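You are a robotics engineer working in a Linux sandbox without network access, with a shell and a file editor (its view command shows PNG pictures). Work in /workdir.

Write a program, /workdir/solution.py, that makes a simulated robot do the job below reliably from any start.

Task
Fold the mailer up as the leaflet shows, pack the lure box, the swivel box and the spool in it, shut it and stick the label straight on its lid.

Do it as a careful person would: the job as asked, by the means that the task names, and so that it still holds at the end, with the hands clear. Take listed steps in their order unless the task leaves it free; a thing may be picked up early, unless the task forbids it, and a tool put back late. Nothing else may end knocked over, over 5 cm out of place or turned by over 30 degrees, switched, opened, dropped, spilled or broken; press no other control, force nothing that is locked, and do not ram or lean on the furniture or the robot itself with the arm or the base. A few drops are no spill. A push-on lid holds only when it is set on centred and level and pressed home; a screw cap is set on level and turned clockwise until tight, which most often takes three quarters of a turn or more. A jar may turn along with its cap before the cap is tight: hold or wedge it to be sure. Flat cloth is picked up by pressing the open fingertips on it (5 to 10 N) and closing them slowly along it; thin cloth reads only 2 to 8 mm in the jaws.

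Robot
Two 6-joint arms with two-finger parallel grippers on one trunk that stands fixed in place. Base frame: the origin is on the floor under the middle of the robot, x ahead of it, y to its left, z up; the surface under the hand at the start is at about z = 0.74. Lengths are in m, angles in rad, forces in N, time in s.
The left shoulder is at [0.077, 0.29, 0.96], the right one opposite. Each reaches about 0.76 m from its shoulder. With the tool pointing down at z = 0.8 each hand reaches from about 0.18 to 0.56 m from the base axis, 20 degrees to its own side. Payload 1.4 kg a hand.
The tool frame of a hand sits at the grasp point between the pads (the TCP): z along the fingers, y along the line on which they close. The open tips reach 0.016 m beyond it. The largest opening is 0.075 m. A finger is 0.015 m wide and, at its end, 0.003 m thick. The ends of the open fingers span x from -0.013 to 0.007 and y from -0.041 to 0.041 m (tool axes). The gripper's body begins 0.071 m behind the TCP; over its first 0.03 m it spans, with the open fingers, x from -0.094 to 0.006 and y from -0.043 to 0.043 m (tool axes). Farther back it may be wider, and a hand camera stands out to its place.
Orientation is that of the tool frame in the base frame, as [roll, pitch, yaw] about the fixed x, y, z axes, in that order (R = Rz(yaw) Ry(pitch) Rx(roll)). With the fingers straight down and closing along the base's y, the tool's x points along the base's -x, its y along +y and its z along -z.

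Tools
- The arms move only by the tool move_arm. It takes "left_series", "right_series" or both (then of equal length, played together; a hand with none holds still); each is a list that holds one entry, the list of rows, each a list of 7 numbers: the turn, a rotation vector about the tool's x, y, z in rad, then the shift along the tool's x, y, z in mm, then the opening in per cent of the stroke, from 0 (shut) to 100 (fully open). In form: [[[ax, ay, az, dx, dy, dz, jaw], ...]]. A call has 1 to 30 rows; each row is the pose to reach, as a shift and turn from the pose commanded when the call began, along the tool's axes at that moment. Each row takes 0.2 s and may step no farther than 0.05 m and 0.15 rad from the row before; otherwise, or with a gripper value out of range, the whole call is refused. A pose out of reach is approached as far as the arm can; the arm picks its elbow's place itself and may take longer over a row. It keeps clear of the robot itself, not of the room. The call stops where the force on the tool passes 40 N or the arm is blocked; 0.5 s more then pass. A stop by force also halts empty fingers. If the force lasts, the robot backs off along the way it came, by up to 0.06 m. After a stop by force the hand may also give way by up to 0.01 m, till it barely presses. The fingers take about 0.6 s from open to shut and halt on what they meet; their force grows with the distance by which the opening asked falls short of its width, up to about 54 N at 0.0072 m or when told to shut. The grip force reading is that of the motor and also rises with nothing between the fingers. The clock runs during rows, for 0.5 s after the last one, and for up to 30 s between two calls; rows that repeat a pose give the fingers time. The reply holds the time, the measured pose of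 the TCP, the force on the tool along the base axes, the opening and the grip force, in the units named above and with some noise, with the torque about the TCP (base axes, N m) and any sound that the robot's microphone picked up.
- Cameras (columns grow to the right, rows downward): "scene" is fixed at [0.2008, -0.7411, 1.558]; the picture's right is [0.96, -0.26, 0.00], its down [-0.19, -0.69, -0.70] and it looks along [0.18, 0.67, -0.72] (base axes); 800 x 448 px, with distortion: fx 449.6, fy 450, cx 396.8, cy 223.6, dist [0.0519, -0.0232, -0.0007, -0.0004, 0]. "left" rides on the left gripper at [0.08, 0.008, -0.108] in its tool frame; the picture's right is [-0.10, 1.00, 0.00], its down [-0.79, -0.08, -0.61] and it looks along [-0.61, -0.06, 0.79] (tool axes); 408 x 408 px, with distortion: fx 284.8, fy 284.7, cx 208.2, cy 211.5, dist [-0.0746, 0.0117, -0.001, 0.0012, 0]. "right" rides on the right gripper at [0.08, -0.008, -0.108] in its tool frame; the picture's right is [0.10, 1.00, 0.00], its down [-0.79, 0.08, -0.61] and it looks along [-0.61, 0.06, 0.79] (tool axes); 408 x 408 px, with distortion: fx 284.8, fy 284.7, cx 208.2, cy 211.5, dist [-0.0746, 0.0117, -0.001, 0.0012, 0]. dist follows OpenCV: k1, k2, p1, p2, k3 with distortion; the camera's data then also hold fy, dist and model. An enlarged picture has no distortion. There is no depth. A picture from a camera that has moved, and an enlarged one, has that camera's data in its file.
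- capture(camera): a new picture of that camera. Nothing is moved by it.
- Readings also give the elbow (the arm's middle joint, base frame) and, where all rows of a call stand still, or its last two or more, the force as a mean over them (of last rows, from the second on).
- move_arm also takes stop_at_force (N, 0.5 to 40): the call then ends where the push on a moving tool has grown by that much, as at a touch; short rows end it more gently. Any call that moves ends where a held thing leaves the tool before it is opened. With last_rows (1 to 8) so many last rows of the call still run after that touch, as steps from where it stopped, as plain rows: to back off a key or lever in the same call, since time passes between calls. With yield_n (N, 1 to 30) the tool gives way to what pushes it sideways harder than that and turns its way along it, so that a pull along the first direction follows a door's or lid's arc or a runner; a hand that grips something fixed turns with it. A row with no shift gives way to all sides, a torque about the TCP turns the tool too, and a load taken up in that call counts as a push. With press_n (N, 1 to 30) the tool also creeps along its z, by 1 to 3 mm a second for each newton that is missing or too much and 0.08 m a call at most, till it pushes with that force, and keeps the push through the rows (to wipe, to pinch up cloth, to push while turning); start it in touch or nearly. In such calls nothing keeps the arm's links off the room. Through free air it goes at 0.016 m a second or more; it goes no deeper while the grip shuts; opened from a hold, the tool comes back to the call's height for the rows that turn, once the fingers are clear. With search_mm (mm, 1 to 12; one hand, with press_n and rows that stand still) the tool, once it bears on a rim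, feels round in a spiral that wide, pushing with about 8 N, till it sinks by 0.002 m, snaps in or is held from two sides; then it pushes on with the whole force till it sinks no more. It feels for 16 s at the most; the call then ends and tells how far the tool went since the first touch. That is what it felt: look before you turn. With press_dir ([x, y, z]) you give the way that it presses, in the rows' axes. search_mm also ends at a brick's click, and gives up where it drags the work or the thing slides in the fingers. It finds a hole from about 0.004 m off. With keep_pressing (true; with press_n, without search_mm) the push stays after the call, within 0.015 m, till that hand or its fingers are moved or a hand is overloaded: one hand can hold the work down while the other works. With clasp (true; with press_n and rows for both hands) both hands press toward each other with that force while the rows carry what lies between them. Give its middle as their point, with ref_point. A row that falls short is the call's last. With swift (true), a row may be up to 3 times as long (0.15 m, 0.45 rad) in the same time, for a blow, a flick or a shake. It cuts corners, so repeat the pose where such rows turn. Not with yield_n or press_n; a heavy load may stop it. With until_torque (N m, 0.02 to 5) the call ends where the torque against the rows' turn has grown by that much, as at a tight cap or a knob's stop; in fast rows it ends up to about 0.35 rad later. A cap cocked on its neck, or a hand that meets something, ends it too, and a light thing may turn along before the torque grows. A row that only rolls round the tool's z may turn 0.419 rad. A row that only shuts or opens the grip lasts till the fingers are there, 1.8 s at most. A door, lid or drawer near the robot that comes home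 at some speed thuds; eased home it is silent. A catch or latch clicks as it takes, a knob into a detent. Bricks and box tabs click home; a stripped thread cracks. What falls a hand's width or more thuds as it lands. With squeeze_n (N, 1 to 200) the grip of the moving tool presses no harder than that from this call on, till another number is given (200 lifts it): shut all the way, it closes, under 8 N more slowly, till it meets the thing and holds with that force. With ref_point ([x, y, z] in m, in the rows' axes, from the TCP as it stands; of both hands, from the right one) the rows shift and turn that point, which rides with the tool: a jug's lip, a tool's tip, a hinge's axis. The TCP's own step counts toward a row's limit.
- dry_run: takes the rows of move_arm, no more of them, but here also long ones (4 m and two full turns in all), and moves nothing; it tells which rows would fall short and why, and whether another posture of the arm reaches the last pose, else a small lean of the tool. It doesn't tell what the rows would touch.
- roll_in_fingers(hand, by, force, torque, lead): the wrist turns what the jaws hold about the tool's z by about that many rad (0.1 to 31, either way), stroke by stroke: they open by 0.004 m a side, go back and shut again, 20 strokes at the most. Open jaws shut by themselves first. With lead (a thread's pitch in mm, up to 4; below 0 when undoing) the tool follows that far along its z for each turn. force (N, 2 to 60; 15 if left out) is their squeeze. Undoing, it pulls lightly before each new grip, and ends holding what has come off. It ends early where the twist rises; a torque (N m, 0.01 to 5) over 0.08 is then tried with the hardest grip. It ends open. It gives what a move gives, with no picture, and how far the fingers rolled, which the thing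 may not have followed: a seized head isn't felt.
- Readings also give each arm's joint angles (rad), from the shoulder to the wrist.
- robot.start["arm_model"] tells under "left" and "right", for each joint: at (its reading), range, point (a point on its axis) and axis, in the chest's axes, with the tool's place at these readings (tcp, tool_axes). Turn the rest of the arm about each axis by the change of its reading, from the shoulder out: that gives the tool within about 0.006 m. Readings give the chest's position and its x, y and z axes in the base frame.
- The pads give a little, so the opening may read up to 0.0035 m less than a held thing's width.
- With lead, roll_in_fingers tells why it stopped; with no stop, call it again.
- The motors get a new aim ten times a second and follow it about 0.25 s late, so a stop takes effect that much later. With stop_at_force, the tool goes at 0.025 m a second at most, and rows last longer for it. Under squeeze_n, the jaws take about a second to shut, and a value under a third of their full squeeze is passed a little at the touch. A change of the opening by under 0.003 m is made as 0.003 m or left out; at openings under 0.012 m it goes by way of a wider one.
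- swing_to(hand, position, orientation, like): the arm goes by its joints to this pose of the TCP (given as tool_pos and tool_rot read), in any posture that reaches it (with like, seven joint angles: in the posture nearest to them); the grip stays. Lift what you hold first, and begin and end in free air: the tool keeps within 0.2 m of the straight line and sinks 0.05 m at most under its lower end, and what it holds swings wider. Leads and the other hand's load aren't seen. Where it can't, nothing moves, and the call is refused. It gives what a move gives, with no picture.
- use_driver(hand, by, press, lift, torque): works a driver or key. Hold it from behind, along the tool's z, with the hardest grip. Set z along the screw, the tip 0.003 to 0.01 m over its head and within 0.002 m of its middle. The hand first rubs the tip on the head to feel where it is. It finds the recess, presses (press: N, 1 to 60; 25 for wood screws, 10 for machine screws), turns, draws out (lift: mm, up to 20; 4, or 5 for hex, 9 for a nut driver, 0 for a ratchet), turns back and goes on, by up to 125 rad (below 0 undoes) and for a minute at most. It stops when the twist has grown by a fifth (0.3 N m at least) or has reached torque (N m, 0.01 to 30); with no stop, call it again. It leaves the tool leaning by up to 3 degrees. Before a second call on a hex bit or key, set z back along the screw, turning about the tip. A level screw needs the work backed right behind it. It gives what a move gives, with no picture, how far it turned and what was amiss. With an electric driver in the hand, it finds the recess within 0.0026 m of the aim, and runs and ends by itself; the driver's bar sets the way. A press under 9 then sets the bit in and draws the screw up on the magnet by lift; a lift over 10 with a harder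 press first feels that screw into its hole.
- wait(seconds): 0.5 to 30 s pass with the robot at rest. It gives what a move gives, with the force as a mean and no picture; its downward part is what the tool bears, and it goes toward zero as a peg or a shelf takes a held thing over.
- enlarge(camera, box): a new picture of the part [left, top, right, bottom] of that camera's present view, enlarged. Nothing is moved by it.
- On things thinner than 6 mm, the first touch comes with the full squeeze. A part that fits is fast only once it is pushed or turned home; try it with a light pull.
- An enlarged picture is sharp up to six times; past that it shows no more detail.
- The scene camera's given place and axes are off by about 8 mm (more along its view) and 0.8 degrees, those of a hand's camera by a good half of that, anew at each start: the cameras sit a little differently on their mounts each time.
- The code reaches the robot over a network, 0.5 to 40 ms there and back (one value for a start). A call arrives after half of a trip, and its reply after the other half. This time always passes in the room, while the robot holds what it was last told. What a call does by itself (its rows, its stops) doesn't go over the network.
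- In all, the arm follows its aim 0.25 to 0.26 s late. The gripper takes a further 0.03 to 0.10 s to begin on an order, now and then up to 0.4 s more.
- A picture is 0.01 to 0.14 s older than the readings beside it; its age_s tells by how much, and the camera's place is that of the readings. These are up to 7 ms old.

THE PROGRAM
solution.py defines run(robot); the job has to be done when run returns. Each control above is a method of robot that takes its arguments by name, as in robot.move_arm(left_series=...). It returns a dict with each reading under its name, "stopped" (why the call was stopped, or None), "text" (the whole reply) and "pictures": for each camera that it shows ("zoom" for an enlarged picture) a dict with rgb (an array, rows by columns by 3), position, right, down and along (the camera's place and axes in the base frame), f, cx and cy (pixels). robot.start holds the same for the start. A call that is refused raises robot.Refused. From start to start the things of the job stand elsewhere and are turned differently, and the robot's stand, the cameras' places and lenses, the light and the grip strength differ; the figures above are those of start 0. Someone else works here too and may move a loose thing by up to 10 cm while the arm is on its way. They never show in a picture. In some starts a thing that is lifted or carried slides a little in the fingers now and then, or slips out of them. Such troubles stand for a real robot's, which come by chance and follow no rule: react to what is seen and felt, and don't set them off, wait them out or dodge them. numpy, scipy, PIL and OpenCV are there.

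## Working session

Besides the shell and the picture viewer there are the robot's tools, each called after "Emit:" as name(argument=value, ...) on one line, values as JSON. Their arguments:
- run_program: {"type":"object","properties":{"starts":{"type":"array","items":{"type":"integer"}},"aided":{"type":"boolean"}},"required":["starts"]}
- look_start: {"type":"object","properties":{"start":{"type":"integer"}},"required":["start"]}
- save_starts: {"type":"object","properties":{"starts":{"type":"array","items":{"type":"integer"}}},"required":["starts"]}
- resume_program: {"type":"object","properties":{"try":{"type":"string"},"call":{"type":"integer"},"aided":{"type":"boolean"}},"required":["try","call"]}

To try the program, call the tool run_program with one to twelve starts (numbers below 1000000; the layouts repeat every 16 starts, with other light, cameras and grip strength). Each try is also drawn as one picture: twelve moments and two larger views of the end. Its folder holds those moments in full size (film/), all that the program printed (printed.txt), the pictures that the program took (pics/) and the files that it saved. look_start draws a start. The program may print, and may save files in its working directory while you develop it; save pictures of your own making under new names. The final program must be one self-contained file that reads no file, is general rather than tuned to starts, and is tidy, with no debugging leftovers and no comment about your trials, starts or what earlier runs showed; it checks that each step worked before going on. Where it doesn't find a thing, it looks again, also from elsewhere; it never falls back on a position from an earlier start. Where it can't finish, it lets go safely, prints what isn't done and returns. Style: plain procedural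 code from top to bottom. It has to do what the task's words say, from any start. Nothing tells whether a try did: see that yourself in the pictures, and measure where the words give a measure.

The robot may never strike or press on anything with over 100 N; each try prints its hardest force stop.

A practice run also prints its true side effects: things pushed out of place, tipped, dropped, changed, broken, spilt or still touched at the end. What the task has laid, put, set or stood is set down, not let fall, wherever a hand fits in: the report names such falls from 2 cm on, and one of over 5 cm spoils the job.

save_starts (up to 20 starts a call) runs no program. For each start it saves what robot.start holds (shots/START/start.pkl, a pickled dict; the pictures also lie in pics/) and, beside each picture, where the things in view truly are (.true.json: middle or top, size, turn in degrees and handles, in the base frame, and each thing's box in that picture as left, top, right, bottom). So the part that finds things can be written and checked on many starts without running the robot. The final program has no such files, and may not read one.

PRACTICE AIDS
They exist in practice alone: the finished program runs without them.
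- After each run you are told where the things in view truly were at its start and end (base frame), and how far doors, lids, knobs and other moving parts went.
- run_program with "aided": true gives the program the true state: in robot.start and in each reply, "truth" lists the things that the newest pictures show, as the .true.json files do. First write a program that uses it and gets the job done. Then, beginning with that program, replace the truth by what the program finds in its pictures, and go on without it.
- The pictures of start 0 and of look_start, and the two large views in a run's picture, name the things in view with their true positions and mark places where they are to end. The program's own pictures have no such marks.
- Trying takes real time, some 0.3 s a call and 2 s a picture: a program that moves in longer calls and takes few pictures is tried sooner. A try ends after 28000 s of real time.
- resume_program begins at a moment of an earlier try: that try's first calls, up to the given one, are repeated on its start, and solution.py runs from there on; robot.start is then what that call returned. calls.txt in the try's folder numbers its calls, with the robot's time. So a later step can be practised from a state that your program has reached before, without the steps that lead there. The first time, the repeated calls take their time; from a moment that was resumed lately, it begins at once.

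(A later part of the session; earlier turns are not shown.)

View /workdir/runs/071_start0/film.png

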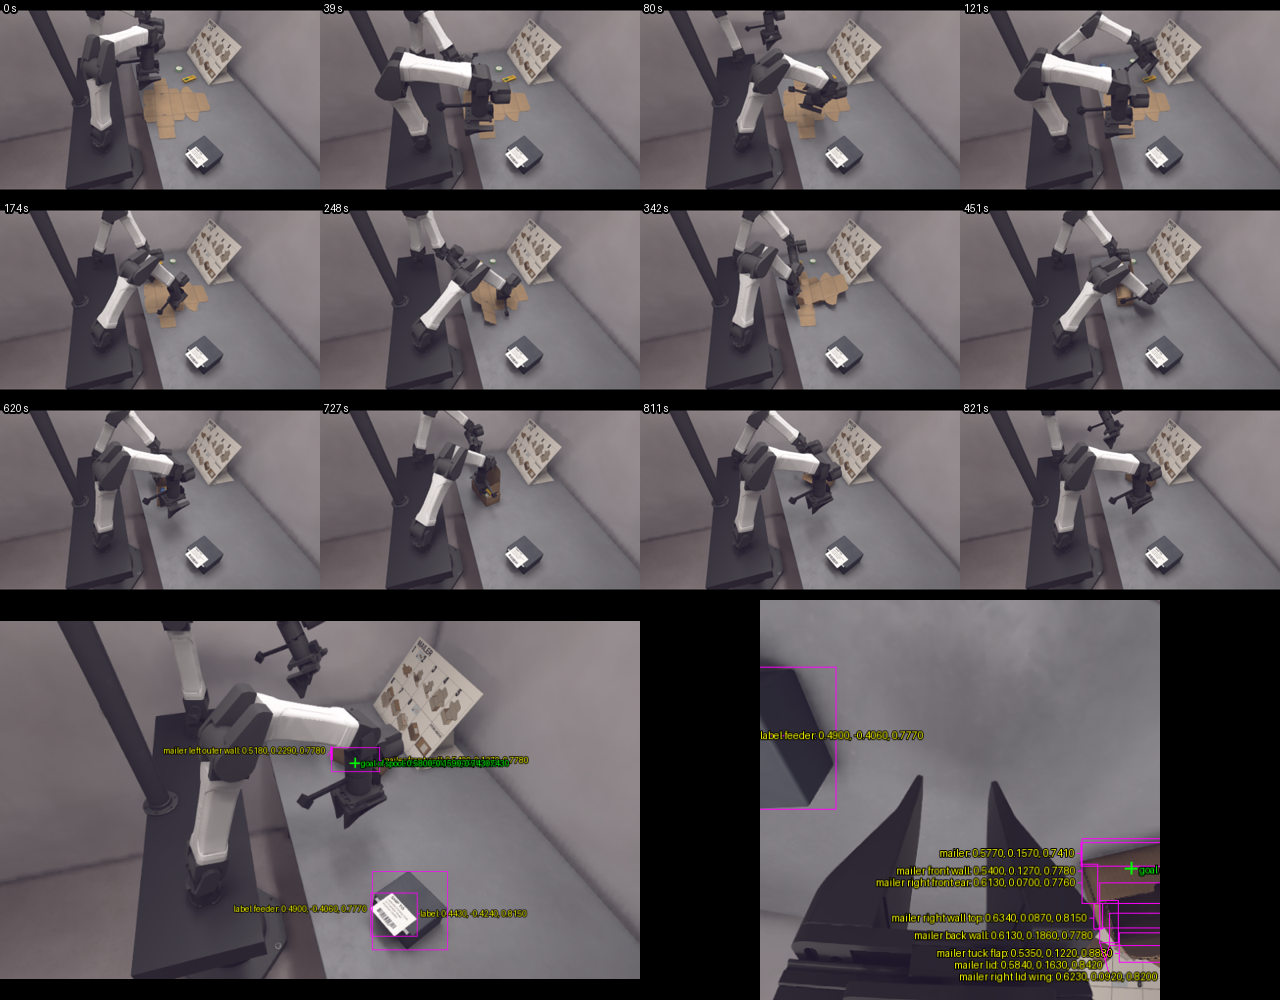

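```bash
cd /workdir && wc -l src/*.py dev/dbg.py && cat src/10_arm.py src/50_moves.py
```

```text
  280 src/10_arm.py
  169 src/20_cam.py
  164 src/30_blank.py
   93 src/35_things.py
   37 src/40_model.py
   62 src/45_plan.py
   94 src/50_moves.py
   85 src/52_look.py
   99 src/54_items.py
  131 src/56_slide.py
  271 src/60_fold.py
   54 src/65_pack.py
  136 src/70_shut.py
   96 src/75_label.py
  117 dev/dbg.py
 1888 total
from itertools import product

import cv2
import numpy as np
from scipy.optimize import least_squares
from scipy.spatial.transform import Rotation as Rot

TABLE = 0.74
HANDS = ('left', 'right')
SIDE = {'left': 1, 'right': -1}
OTHER = {'left': 'right', 'right': 'left'}
UP = np.array([0, 0, 1.0])

S = {}      # what the program knows so far: readings, calibration, places


class Failed(Exception):
    """A step did not work and cannot be put right."""


# ---------------------------------------------------------------- poses

def unit(v):
    return np.asarray(v, float) / np.linalg.norm(v)


def turn(axis, angle):
    """Rotation matrix about x, y or z (0, 1, 2); angle in rad."""
    c, s = np.cos(angle), np.sin(angle)
    i, j = (axis + 1) % 3, (axis + 2) % 3
    R = np.eye(3)
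    R[i, i], R[i, j], R[j, i], R[j, j] = c, -s, s, c
    return R


def frame(p=(0, 0, 0), R=np.eye(3)):
    T = np.eye(4)
    T[:3, :3], T[:3, 3] = R, p
    return T


def small(v):
    """The pose of a rotation vector followed by a shift."""
    return frame(v[3:6], cv2.Rodrigues(np.array(v[:3], float))[0])


def flat(x, y, yaw, z=TABLE):
    return frame([x, y, z], turn(2, yaw))


def inv(T):
    return frame(-T[:3, :3].T @ T[:3, 3], T[:3, :3].T)


def put(T, X):
    return np.asarray(X) @ T[:3, :3].T + T[:3, 3]


def shifted(T, d):
    return frame(T[:3, 3] + d, T[:3, :3])


def rotvec(R):
    return Rot.from_matrix(R[:3, :3]).as_rotvec()


def yaw_of(T):
    return np.arctan2(T[1, 0], T[0, 0])


def wrap(a, period=2 * np.pi):
    return (a + period / 2) % period - period / 2


# ---------------------------------------------------------------- arms
# A hand's pose is that of its fingertips' middle, with the tool's axes.

TO_TIP = frame([0, 0, 0.016])
WRIST_TO_TIP = np.array([0.044, 0, 0.1823])
TOOL_AT_ZERO = np.array([[0, 0, 1.0], [0, 1, 0], [-1, 0, 0]])
LIMITS = np.array([[-2.5, 2.5], [-1.536, 2.059], [0.45, 3.054], [-1.536, 1.536], [0.035, 3.107], [-2.059, 2.059]])
PLAY = np.radians(0.1)
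STIFFNESS = np.array([80, 80, 80, 12, 12, 12.0])     # N m per rad
# The corners of the open gripper and of its camera.
HULL = np.array([[x, s * y, z] for s in (-1, 1) for x, y, z in [
    (0.006, 0.041, 0), (-0.006, 0.041, 0), (0.008, 0.06, -0.086), (-0.097, 0.06, -0.076),
    (-0.1, 0.045, -0.126), (0.1, 0.025, -0.116), (0.1, 0.025, -0.146)]])


def forward(h, q):
    s = SIDE[h]
    R = turn(2, -s * q[0])
    p = np.array([0.06, 0.3 * s, 0.96]) + R @ [0.02, 0, 0]
    for angle, link in ((q[1], [0, 0, 0.264]), (q[2] - np.pi / 2, [0.245, 0, 0.06]), (q[3], [0.074, 0, 0])):
        R = R @ turn(1, angle)
        p = p + R @ link
    R = R @ turn(2, s * (q[4] - np.pi / 2)) @ turn(0, -s * q[5]) @ TOOL_AT_ZERO
    return frame(p + R @ WRIST_TO_TIP, R)


def joints_for(h, T):
    """The joint angles for a pose; beyond its reach the elbow comes out stretched."""
    s = SIDE[h]
    w = T[:3, 3] - T[:3, :3] @ WRIST_TO_TIP - [0.06, 0.3 * s, 0.96]
    swing = np.arctan2(w[1], w[0])
    M = turn(2, -swing) @ T[:3, :3] @ TOOL_AT_ZERO.T
    pitch = wrap(np.arctan2(-M[2, 0], M[0, 0]) - np.pi / 2) + np.pi / 2
    x, z = np.hypot(w[0], w[1]) - 0.02 - 0.074 * np.cos(pitch), w[2] + 0.074 * np.sin(pitch)
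    upper, fore = 0.264, np.hypot(0.245, 0.06)
    bend = np.arccos(np.clip((x * x + z * z - upper ** 2 - fore ** 2) / (2 * upper * fore), -1, 1))
    shoulder = np.arctan2(x, z) - np.arctan2(fore * np.sin(bend), upper + fore * np.cos(bend))
    elbow = bend + np.arctan2(0.06, 0.245)
    return np.array([-s * swing, shoulder, elbow, pitch - shoulder - elbow + np.pi / 2,
                     np.pi / 2 + s * np.arcsin(np.clip(M[1, 0], -1, 1)), -s * np.arctan2(-M[1, 2], M[1, 1])])


def room(h, T):
    """How far (rad) the tightest joint is from its end at this pose."""
    q = joints_for(h, T) - S['offset'][h]
    return min((q - LIMITS[:, 0]).min(), (LIMITS[:, 1] - q).min())


def read_pose(h):
    r = S['reply']
    return frame(r[h + '_tool_pos'], Rot.from_euler('xyz', r[h + '_tool_rot']).as_matrix()) @ TO_TIP


def hand(h):
    """Where the hand truly is, by its calibrated readings."""
    return forward(h, joints_for(h, read_pose(h)) + S['offset'][h] - PLAY * S['way'][h])


def note(reply):
    for h in HANDS:
        moved = np.delete(np.array(reply[h + '_joint angles']) - S['reply'][h + '_joint angles'], 2)
        S['way'][h] = np.clip(S['way'][h] + moved / 0.004, -1, 1)
    S['reply'] = reply


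def trailing(q, sense):
    """How far the joints' friction holds them behind their orders when they turn in these senses."""
    pitch = q[1] + q[2] + q[3] - np.pi / 2
    load = 8.85 * np.sin(q[1]) + 4.82 + 0.87 * np.cos(pitch)
    friction = [0.41, 0.38 + 0.1 * load, 0.89, 0.63 + 0.66 * abs(np.cos(pitch) * np.sin(q[4])),
                0.72 + 0.455 * abs(np.sin(pitch) * np.cos(q[4])), 0.65]
    return np.radians(sense * friction - [0, 0.02 * load, 0.12, 0.08, 0.06, 0])


def sag(h, q, force):
    """How far the joints give when the fingertips push with this force."""
    tip = forward(h, q)[:3, 3]
    return np.array([(forward(h, q + 1e-4 * e)[:3, 3] - tip) @ force for e in np.eye(6)]) / 1e-4 / STIFFNESS


def orders_for(h, poses, push):
    """The joint orders that take the hand through the poses. The push is one to end with, or one for each pose."""
    if push.ndim == 1:
        push = np.linspace(S['push'][h], push, len(poses) + 1)[1:]
    orders, last, give = [], joints_for(h, S['aim'][h]), sag(h, joints_for(h, S['aim'][h]), S['push'][h])
    for k, T in enumerate(poses):
        q, force = joints_for(h, T), push[min(k, len(push) - 1)]
        before, give = give, sag(h, q, force) if force.any() else np.zeros(6)
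        S['sense'][h] = np.clip(S['sense'][h] + (q - last + give - before) / 0.002, -1, 1)
        orders.append(q - S['offset'][h] + trailing(q, S['sense'][h]) + give + S['trim'][h])
        last = q
    S['aim'][h], S['push'][h] = poses[-1], push[-1]
    return orders


def rows_needed(h, a, b):
    poses = [forward(h, a + (b - a) * k / 4) @ inv(TO_TIP) for k in range(5)]
    steps = [inv(A) @ B for A, B in zip(poses, poses[1:])]
    return int(4 * max(max(np.linalg.norm(D[:3, 3]) / 0.04, np.linalg.norm(rotvec(D)) / 0.135) for D in steps)) + 1


def play(paths, jaw=None, push=None, **options):
    """Run the hands through their lists of poses, a pose a row. False if that was cut short.
    A hand's opening (per cent) and push are one for all poses or one for each."""
    count = max(len(p) for p in paths.values())
    jaws = {h: (np.ravel((jaw or {}).get(h, S['jaw'][h])).tolist()) for h in paths}
    S['jaw'].update({h: j[-1] for h, j in jaws.items()})
    orders = {h: [S['order'][h]] + orders_for(h, (list(p) + [p[-1]] * count)[:count],
                                              np.array((push or {}).get(h, S['push'][h]), float))
              for h, p in paths.items()}
    rows = []
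    for k in range(count):
        n = max(rows_needed(h, *q[k:k + 2]) for h, q in orders.items())
        rows += [{h: (q[k] + (q[k + 1] - q[k]) * i / n, jaws[h][min(k, len(jaws[h]) - 1)]) for h, q in orders.items()}
                 for i in range(1, n + 1)]
    for first in range(0, len(rows), 30):
        series = {}
        for h in paths:
            start = TO_TIP @ inv(forward(h, S['order'][h]))
            steps = [(start @ forward(h, row[h][0]) @ inv(TO_TIP), row[h][1]) for row in rows[first:first + 30]]
            series[h + '_series'] = [[[*map(float, rotvec(D)), *map(float, 1000 * D[:3, 3]), float(opening)]
                                      for D, opening in steps]]
            S['order'][h] = rows[first:first + 30][-1][h][0]
        note(S['robot'].move_arm(**series, **options))
        if S['reply']['stopped'] or 'out of reach' in S['reply']['text']:
            for h in paths:
                sync(h)
            return False
    return True


def reachable(h, poses):
    """Whether the robot finds that the hand can go to these poses, clear of its own body."""
    steps = [TO_TIP @ inv(forward(h, S['order'][h])) @ forward(h, joints_for(h, T) - S['offset'][h]) @ inv(TO_TIP) for T in poses]
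    rows = [[*map(float, rotvec(D)), *map(float, 1000 * D[:3, 3]), 50.0] for D in steps]
    return 'short' not in S['robot'].dry_run(**{h + '_series': [rows]})['text']


def sync(h):
    """Make the hand's order, and our record of it, the place where it is."""
    T = read_pose(h) @ inv(TO_TIP)
    try:
        note(S['robot'].swing_to(hand=h, position=T[:3, 3].tolist(),
                                 orientation=Rot.from_matrix(T[:3, :3]).as_euler('xyz').tolist()))
    except S['robot'].Refused:
        pass
    S['order'][h], S['aim'][h] = joints_for(h, T @ TO_TIP), hand(h)
    S['sense'][h], S['trim'][h], S['push'][h] = np.zeros(6), np.zeros(6), np.zeros(3)


def line(A, B, step=0.02, swing=0.09):
    """Poses on the straight way from A (left out) to B."""
    v, d = rotvec(inv(A) @ B), B[:3, 3] - A[:3, 3]
    n = int(max(1, np.ceil(np.linalg.norm(d) / step), np.ceil(np.linalg.norm(v) / swing)))
    return [frame(A[:3, 3] + d * k / n, A[:3, :3] @ cv2.Rodrigues(v * k / n)[0]) for k in range(1, n + 1)]


def lines(A, stops, step=0.02, swing=0.09):
    return [T for a, b in zip([A] + list(stops), stops) for T in line(a, b, step, swing)]


def arc(h, A, B):
    """Poses on the way from A (left out) to B along which the joints turn evenly."""
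    a, b = joints_for(h, A), joints_for(h, B)
    coarse = [forward(h, a + (b - a) * k / 8) for k in range(9)]
    n = 8 * max(max(np.linalg.norm(P[:3, 3] - Q[:3, 3]) / 0.024, np.linalg.norm(rotvec(inv(P) @ Q)) / 0.11)
                for P, Q in zip(coarse, coarse[1:]))
    n = int(max(n, np.abs(b - a).max() / 0.11)) + 1
    return [forward(h, a + (b - a) * k / n) for k in range(1, n + 1)]


def move(h, *stops, step=0.02, jaw=None, push=None, rest=0, **options):
    """Move one hand in straight lines through the stops."""
    path = lines(S['aim'][h], stops, step)
    return play({h: path + path[-1:] * rest}, None if jaw is None else {h: jaw},
                None if push is None else {h: push}, **options)


def grip(h, jaw, **options):
    """Set the opening (per cent) and return the width that is reached."""
    play({h: [S['aim'][h]] * 5}, {h: jaw}, **options)
    return S['reply'][h + '_grip_width']


def begin(robot):
    S.update(robot=robot, reply=robot.start)
    for key in ('offset', 'way', 'sense', 'trim'):
        S[key] = {h: np.zeros(6) for h in HANDS}
    S['push'] = {h: np.zeros(3) for h in HANDS}
    S['aim'] = {h: read_pose(h) for h in HANDS}
    S['order'] = {h: joints_for(h, read_pose(h)) for h in HANDS}
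    S['jaw'] = {h: 100 for h in HANDS}
    S['mount'] = {h: MOUNT[h] for h in HANDS}
    S.update(grey={}, held={}, pinch={}, angles={}, place={}, tipped=False)


def pointing(p, heading, lean, roll=0):
    """A hand at p, leaning its fingers by `lean` degrees from straight down toward `heading`.
    At roll 0 the fingers' straight edges and the camera are on the side it leans away from."""
    heading, lean, roll = np.radians([heading, lean, roll])
    return frame(p, turn(2, heading) @ turn(1, -lean) @ turn(2, roll) @ np.diag([-1.0, 1, -1]))


def parked(h):
    return pointing([0.25, 0.33 * SIDE[h], 0.95], 9 * SIDE[h], 0)



# ---------------------------------------------------------------- moves in the mailer's frame (mm, degrees, N)
# A move is written for the right hand on the mailer's right side, and mirrored for the left hand.

EX, EY = np.array([1.0, 0, 0]), np.array([0, 1.0, 0])


def mirror(h, v):
    return np.asarray(v, float) * [-SIDE[h], 1, 1]


def at(h, p, heading, lean, roll=0, tilt=0, finger=0):
    """Like pointing(); tilt leans the fingers on to the left of the heading.
    The point that comes to p lies `finger` mm from the middle, along the line on which they close."""
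    s = -SIDE[h]
    heading, lean, tilt, roll = np.radians([90 + s * (heading - 90), lean, s * tilt, s * roll])
    R = turn(2, heading) @ turn(1, -lean) @ turn(0, tilt) @ turn(2, roll) @ np.diag([-1.0, 1, -1])
    return S['box'] @ frame(mirror(h, p) / 1000, R) @ frame([0, -s * finger / 1000, 0])


def on(name, angles, T):
    """A pose on the flat blank, carried along with a panel as that is folded."""
    return S['box'] @ panel(name, angles) @ inv(S['box']) @ T


def along(h, force):
    return mirror(h, force) @ S['box'][:3, :3].T


def miss(h):
    """How far the fingertips are from their aim."""
    return mirror(h, 1000 * (hand(h)[:3, 3] - S['aim'][h][:3, 3]) @ S['box'][:3, :3])


def raised(T, mm):
    return shifted(T, UP * mm / 1000)


def backed(T, mm):
    return T @ frame([0, 0, -mm / 1000])


def ramp(t, *knots):
    """Straight lines through the knots (t, value, value, ...)."""
    knots = np.array(knots, float)
    return np.squeeze([np.interp(t, knots[:, 0], column) for column in knots[:, 1:].T])


def swing(hinge, out, angle, radius, off=0, inward=UP):
    """A point of a flap that lies along `out` when flat: `radius` from its hinge, `off` to its inner side."""
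    c, s = np.cos(np.radians(angle)), np.sin(np.radians(angle))
    return np.asarray(hinge) + (radius * c - off * s) * out + (radius * s + off * c) * inward


def need(done, what='a move was cut short'):
    if not done:
        raise Failed(what)


def go(h, *stops, **options):
    need(move(h, *stops, **options))


def follow(h, poses, forces=None, jaw=None, rest=1, **options):
    need(play({h: list(poses) + [poses[-1]] * rest}, None if jaw is None else {h: jaw},
              None if forces is None else {h: along(h, forces)}, **options))


def travel(h, *stops, jaw=None):
    """Go through free air, from stop to stop."""
    follow(h, [T for A, B in zip((S['aim'][h],) + stops, stops) for T in arc(h, A, B)], jaw=jaw, rest=0)


def aside(h):
    """Out of the other hand's way, above the mailer's flaps."""
    x, y = S['box'][:2, 3]
    return pointing([x - 0.07, y + 0.26 * SIDE[h], 0.9], -12 * SIDE[h], 5)


def hold(h, T, force=18):
    """Come down with shut fingers and keep pressing."""
    go(h, raised(T, 25), raised(T, 6), T, jaw=0)
    go(h, T, push=-force * UP, rest=2)


def let_go(h, mm=30):
    go(h, S['aim'][h], push=np.zeros(3), rest=1)
    go(h, raised(S['aim'][h], mm))


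def stand_aside(h):
    let_go(h, 45)
    travel(h, aside(h))
```

```bash
cd /workdir && cat src/40_model.py src/45_plan.py src/56_slide.py
```

```text
# ---------------------------------------------------------------- the mailer as hinged panels
# Sides are -1 (the mailer's left) and 1. A crease is (parent panel, distance from the origin, outward direction).

CREASES = {'front': ('floor', 0.0475, (0, -1, 0)), 'back': ('floor', 0.0475, (0, 1, 0)),
           'lid': ('back', 0.1205, (0, 1, 0)), 'tuck': ('lid', 0.2124, (0, 1, 0))}
for s in (-1, 1):
    CREASES.update({('front ear', s): ('front', 0.0898, (s, 0, 0)), ('back ear', s): ('back', 0.0898, (s, 0, 0)),
                    ('outer', s): ('floor', 0.0932, (s, 0, 0)), ('top', s): (('outer', s), 0.1664, (s, 0, 0)),
                    ('inner', s): (('top', s), 0.1731, (s, 0, 0)), ('wing', s): ('lid', 0.082, (s, 0, 0))})


def slab(*corners):
    return np.array([(x, y, z) for x, y in corners for z in (0, 1000 * CARD)]) / 1000


SLABS = {'floor': block((-93.2, 93.2), (-47.5, 47.5), (0, 3)), 'front': block((-90, 90), (-120.5, -47.5), (0, 3)),
         'back': block((-90, 90), (47.5, 120.5), (0, 3)), 'lid': block((-82.5, 82.5), (120.5, 212.4), (0, 3)),
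         'tuck': slab(*[(s * x, y) for s in (-1, 1) for x, y in ((77.4, 212.4), (77.4, 262), (71, 274), (58, 280))])}
for s in (-1, 1):
    EAR = slab((89.8, 51), (133.2, 52), (133.2, 102.5), (108.6, 117.3), (89.8, 118.7)) * [s, 1, 1]
    SLABS.update({('back ear', s): EAR, ('front ear', s): EAR * [1, -1, 1],
                  ('outer', s): block((93.2 * s, 166.4 * s), (-49, 49), (0, 3)),
                  ('top', s): block((166.4 * s, 173.1 * s), (-44.7, 44.7), (0, 3)),
                  ('inner', s): slab((173.1, -44.7), (244.2, -41.7), (244.2, 41.7), (173.1, 44.7)) * [s, 1, 1],
                  ('wing', s): slab((82, 122), (103, 127.8), (123.4, 139.9), (146, 163), (146, 183.5), (82, 206.3)) * [s, 1, 1]})


def panel(name, angles):
    """The move that takes a panel from the flat blank to its place at these crease angles (degrees)."""
    if name == 'floor':
        return np.eye(4)
    parent, distance, outward = CREASES[name]
    pivot = distance * np.array(outward) + [0, 0, CARD / 2]
    R = cv2.Rodrigues(np.cross(outward, UP) * np.radians(angles.get(name, 0)))[0]
    return panel(parent, angles) @ frame(pivot - R @ pivot, R)


# ---------------------------------------------------------------- room to move

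def studded(corners):
    """The corners of a solid and points between them."""
    return np.unique(((corners[:, None] + corners) / 2).reshape(-1, 3).round(3), axis=0)


OPEN_FINGERS = np.array([[x, s * y, z] for s in (-1, 1) for x, y, z in [
    (0, 41, 0), (6, 45, -29), (-22, 43, -15), (-39, 45, -29), (-66, 52, -53), (6, 52, -53)]]) / 1000
BODY = np.vstack([studded(corners) for corners in GRIPPER])


def hand_points(T, jaw=100):
    fingers = OPEN_FINGERS - np.sign(OPEN_FINGERS) * [0, 0.000375 * (100 - jaw), 0]
    return put(T, np.vstack([fingers, BODY]))


def clearance(X, but=()):
    """How far each point is from the wall, the leaflet, the robot's stand and the things on the table."""
    gap = np.minimum(sample(S['open'], cells(X)), X[:, 0] - 0.13)
    for name, T in S['place'].items():
        if name not in but:
            corners, inside = solid(name), put(inv(T), X)
            gap = np.minimum(gap, np.maximum(corners.min(0) - inside, inside - corners.max(0)).max(1))
    return gap


def tightness(margins):
    """A cost that grows fast as the smallest of these margins (m) shrinks."""
    return np.sum(np.exp(-np.clip(margins, -0.2, 1) / 0.008))


def reach(h, T):
    """The room in the joints as a margin."""
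    return 0.15 * room(h, T)


def card_points(angles):
    """Points on the mailer, in its frame."""
    return np.vstack([put(panel(name, angles), studded(slab)) for name, slab in SLABS.items()])


def best_place(poses, angles, yaws, but=(), cost=lambda M: 0):
    """The mailer's place at which the hands have most room for these poses, a list of (hand, pose, opening)."""
    poses = [(h, inv(S['box']) @ T, jaw) for h, T, jaw in poses]
    hands, card = np.array([hand_points(T, jaw) for _, T, jaw in poses]), card_points(angles)

    def price(x, y, yaw):
        M = flat(x, y, np.radians(yaw))
        over = S['front edge'] + 0.012 - put(M, SLABS['floor'])[:, 0].min()
        gaps = clearance(put(M, hands.reshape(-1, 3)), but).reshape(len(poses), -1).min(1)
        return (tightness([reach(h, M @ T) for h, T, _ in poses]) + tightness(gaps) + cost(M) + 1e5 * max(over, 0)
                + 3 * tightness(clearance(put(M, card), but).min()))

    tried = {v: price(*v) for v in product(np.arange(0.37, 0.53, 0.025), np.arange(-0.15, 0.16, 0.035), yaws)}
    for step in (1, 0.5, 0.5):
        for v in sorted(tried, key=tried.get)[:int(4 * step)]:
            tried.update({w: price(*w) for w in product(*[(c - step * d, c, c + step * d) for c, d in zip(v, (0.012, 0.016, 4))])})
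    x, y, yaw = min(tried, key=tried.get)
    return flat(x, y, np.radians(yaw))


# ---------------------------------------------------------------- sliding the blank into place
# Two fingertips push it, in opposite corners between an ear and a side flap.

def in_corners(M, corner, gap=0.006, z=(0, 0)):
    tips = {}
    for h, height in zip(HANDS, z):
        p = put(M, -SIDE[h] * np.array([*corner, 0]) * [0.1385 + gap, 0.055 + gap, 0]) + height * UP
        heading, distance = bearing(h, p)
        tips[h] = pointing(p, heading, ramp(distance, (0.2, 5), (0.3, 22), (0.5, 22), (0.64, 42)))
    return tips


def can_push(M, corner, margin):
    tips = in_corners(M, corner)
    return tips['left'][1, 3] - tips['right'][1, 3] > 0.075 and all(
        min(T[0, 3] - S['front edge'], reach(h, T), clearance(hand_points(T, 0), ITEMS).min()) > margin for h, T in tips.items())


def strokes_along(path, margin):
    """The corners and the poses of each stroke that pushes the blank along the path; none if that can't be done."""
    able = {corner: [can_push(M, corner, margin) for M in path] + [False] for corner in product((-1, 1), repeat=2)}
    strokes, first = [], 0
    for _ in range(4):
        end, corner = max((fits.index(False, first), corner) for corner, fits in able.items())
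        if end == len(path):
            return strokes + [(corner, path[first:])]
        if end < first + 3:
            break
        strokes.append((corner, path[first:end - 1]))
        first = end - 2
    return []


def plan_slide(goal, but):
    """The strokes of a way to the goal on which the blank stays on the table and clear of things."""
    middle = frame([0, 0.03, 0])
    a, b = [np.r_[(M @ middle)[:2, 3], yaw_of(M)] for M in (S['box'], goal)]
    short, ways = wrap(b[2] - a[2]), []
    vias = [(a + b)[:2] / 2] + list(product(S['front edge'] + np.arange(0.1, 0.27, 0.03), np.arange(-0.16, 0.13, 0.04)))
    for angle, via, share in product([short, short - 2 * np.pi * np.sign(short)][:1 + (abs(short) > 2.2)], vias, (0.1, 0.5)):
        knots = np.array([a, [*via, a[2] + share * angle], [*via, a[2] + (1 - share) * angle], [*b[:2], a[2] + angle]])
        run = np.r_[0, np.cumsum(np.linalg.norm(np.diff(knots, axis=0) * [1, 1, 0.15], axis=1) + 1e-6)]
        path = [flat(*ramp(t, *np.c_[run, knots])) @ inv(middle) for t in np.linspace(0, run[-1], int(run[-1] / 0.01) + 2)]
        gaps = clearance(np.vstack([put(M, OUTLINE) for M in path]), but).reshape(len(path), -1).min(1)
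        ways.append((0.05 * tightness(gaps) + run[-1], path))
    ways.sort(key=lambda way: way[0])
    for margin in (0.016, 0.008, -0.01):
        found = []
        for cost, path in ways[:60]:
            strokes = strokes_along(path, margin) if len(found) < 4 and cost < ways[0][0] + 2 else []
            found += [(cost + 0.1 * len(strokes), strokes)] if strokes else []
        if found:
            return min(found, key=lambda f: f[0])[1]
    raise Failed('the blank cannot be slid into place')


def push_blank(corner, path):
    def both(stops, step):
        count = max(len(line(S['aim'][h], stops[h], step)) for h in HANDS)
        length = {h: np.linalg.norm(stops[h][:3, 3] - S['aim'][h][:3, 3]) + 1e-6 for h in HANDS}
        return play({h: line(S['aim'][h], stops[h], length[h] / (count - 0.01)) + [stops[h]] for h in HANDS})

    above = in_corners(path[0], corner, 0.009, (0.045, 0.045))
    need(play({h: arc(h, S['aim'][h], above[h]) for h in HANDS}, {h: 0 for h in HANDS}))
    both(in_corners(path[0], corner, 0.009, (0.012, 0.012)), 0.02)
    both(in_corners(path[0], corner, 0.009, (-0.005, -0.005)), 0.004)
    z = np.array([hand(h)[2, 3] - TABLE for h in HANDS])
    tips = [in_corners(path[0], corner, gap, z) for gap in (0.009, 0.005, 0, -0.004, -0.006)]
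    tips += [in_corners(M, corner, -0.006, z) for M in path + path[-1:]]
    steps = {h: np.diff([t[h][:3, 3] for t in tips[:1] + tips], axis=0) for h in HANDS}
    drag = {h: 2 * d / (np.linalg.norm(d, axis=1)[:, None] + 0.001) - 3 * UP for h, d in steps.items()}
    if play({h: [t[h] for t in tips] for h in HANDS}, push=drag):
        print('  touch', z * 1000, [miss(h) for h in HANDS])
        S['box'] = path[-1]
        apart = in_corners(path[-1], corner, 0.008, z + 0.001)
        play({h: line(S['aim'][h], apart[h], 0.01) + [apart[h]] for h in HANDS}, push={h: np.zeros(3) for h in HANDS})
    play({h: line(S['aim'][h], raised(S['aim'][h], 60)) for h in HANDS})


def slide_to(goal):
    for _ in range(7):
        if np.abs(put(goal, OUTLINE) - put(S['box'], OUTLINE)).max() < 0.012:
            return
        push_blank(*plan_slide(goal, ())[0])
        travel('left', aside('left'))
        look('right', doubt=2)
    need(np.abs(put(goal, OUTLINE) - put(S['box'], OUTLINE)).max() < 0.03, 'the blank did not slide into place')


def folding_poses():
    """The farthest poses of the folding work."""
    S['held'], S['pinch'] = {h: S['box'] for h in HANDS}, {h: DEEP for h in HANDS}
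    poses = [('right', on_back_wall(), 0)] + [('left', at_front_edge(angle, 9), 100) for angle in (0, 25, 50, 80)]
    poses += [('left', fork('left', 34, 34, radius, -22, 80), 80) for radius in (94, 41)]
    poses += [('right', behind_lid('right', angle, out), 0) for angle, out in ((22, 100), (22, 0), (58, 0), (80, 0), (98, 0))]
    for h in HANDS:
        poses += [(h, T, 0) for T in (wall_pinch(h, 90), at(h, [156, 95, 6], 164, 52, -90), at(h, [122, 97, 6], 164, 52, -90), behind_back_ear(h, 125, 28),
                                      backed(before_front_ear(h, 0, 82, -16), 70), before_front_ear(h, 175, 82),
                                      shifted(on_side(h, *ramp(0, *ROLL)), along(h, 0.018 * EX)))]
        poses += [(h, fork(h, 86, 0, 96, -21, 55), 55)] + [(h, on_side(h, *ramp(t, *ROLL)), 60) for t in (9, 22, 31, 45)]
    return poses


def past_edge(M):
    """How far the blank's front edge is from the table's, where a finger is to lift it."""
    return put(M, [-0.034, -0.1205, 0])[0] - S['front edge']


def make_ready(overview):
    """Bring the blank to where both hands can fold it, with the items out of the way."""
    map_table(overview)
    for name in ITEMS:
        if name not in S['place']:
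            S['place'][name] = seek('left', name)
    if 'feeder' not in S['place']:
        S['place']['feeder'] = seek('right', 'label', FEEDER_TOP)
        travel('right', parked('right'))
    goal = best_place(folding_poses(), {}, (-102, -92, -82), ITEMS, lambda M: tightness(abs(past_edge(M) + 0.002) - 0.01))
    hands = [hand_points(goal @ inv(S['box']) @ T, jaw) for _, T, jaw in folding_poses()]
    used = [X[X[:, 2] < TABLE + 0.035] for X in hands]
    for corner, path in plan_slide(goal, ITEMS):
        used += [put(M, corners) for M in path for corners in SLABS.values()]
        used += [T[:3, 3] + block((-12, 12), (-12, 12), (0,)) for M in path for T in in_corners(M, corner).values()]
    print('goal', goal[:2, 3] * 1000, np.degrees(yaw_of(goal)), S['front edge'], S['left edge'])
    clear_table(distances_from(used))
    travel('left', aside('left'))
    look('right', doubt=2)
    mark('cleared')
    slide_to(goal)
```

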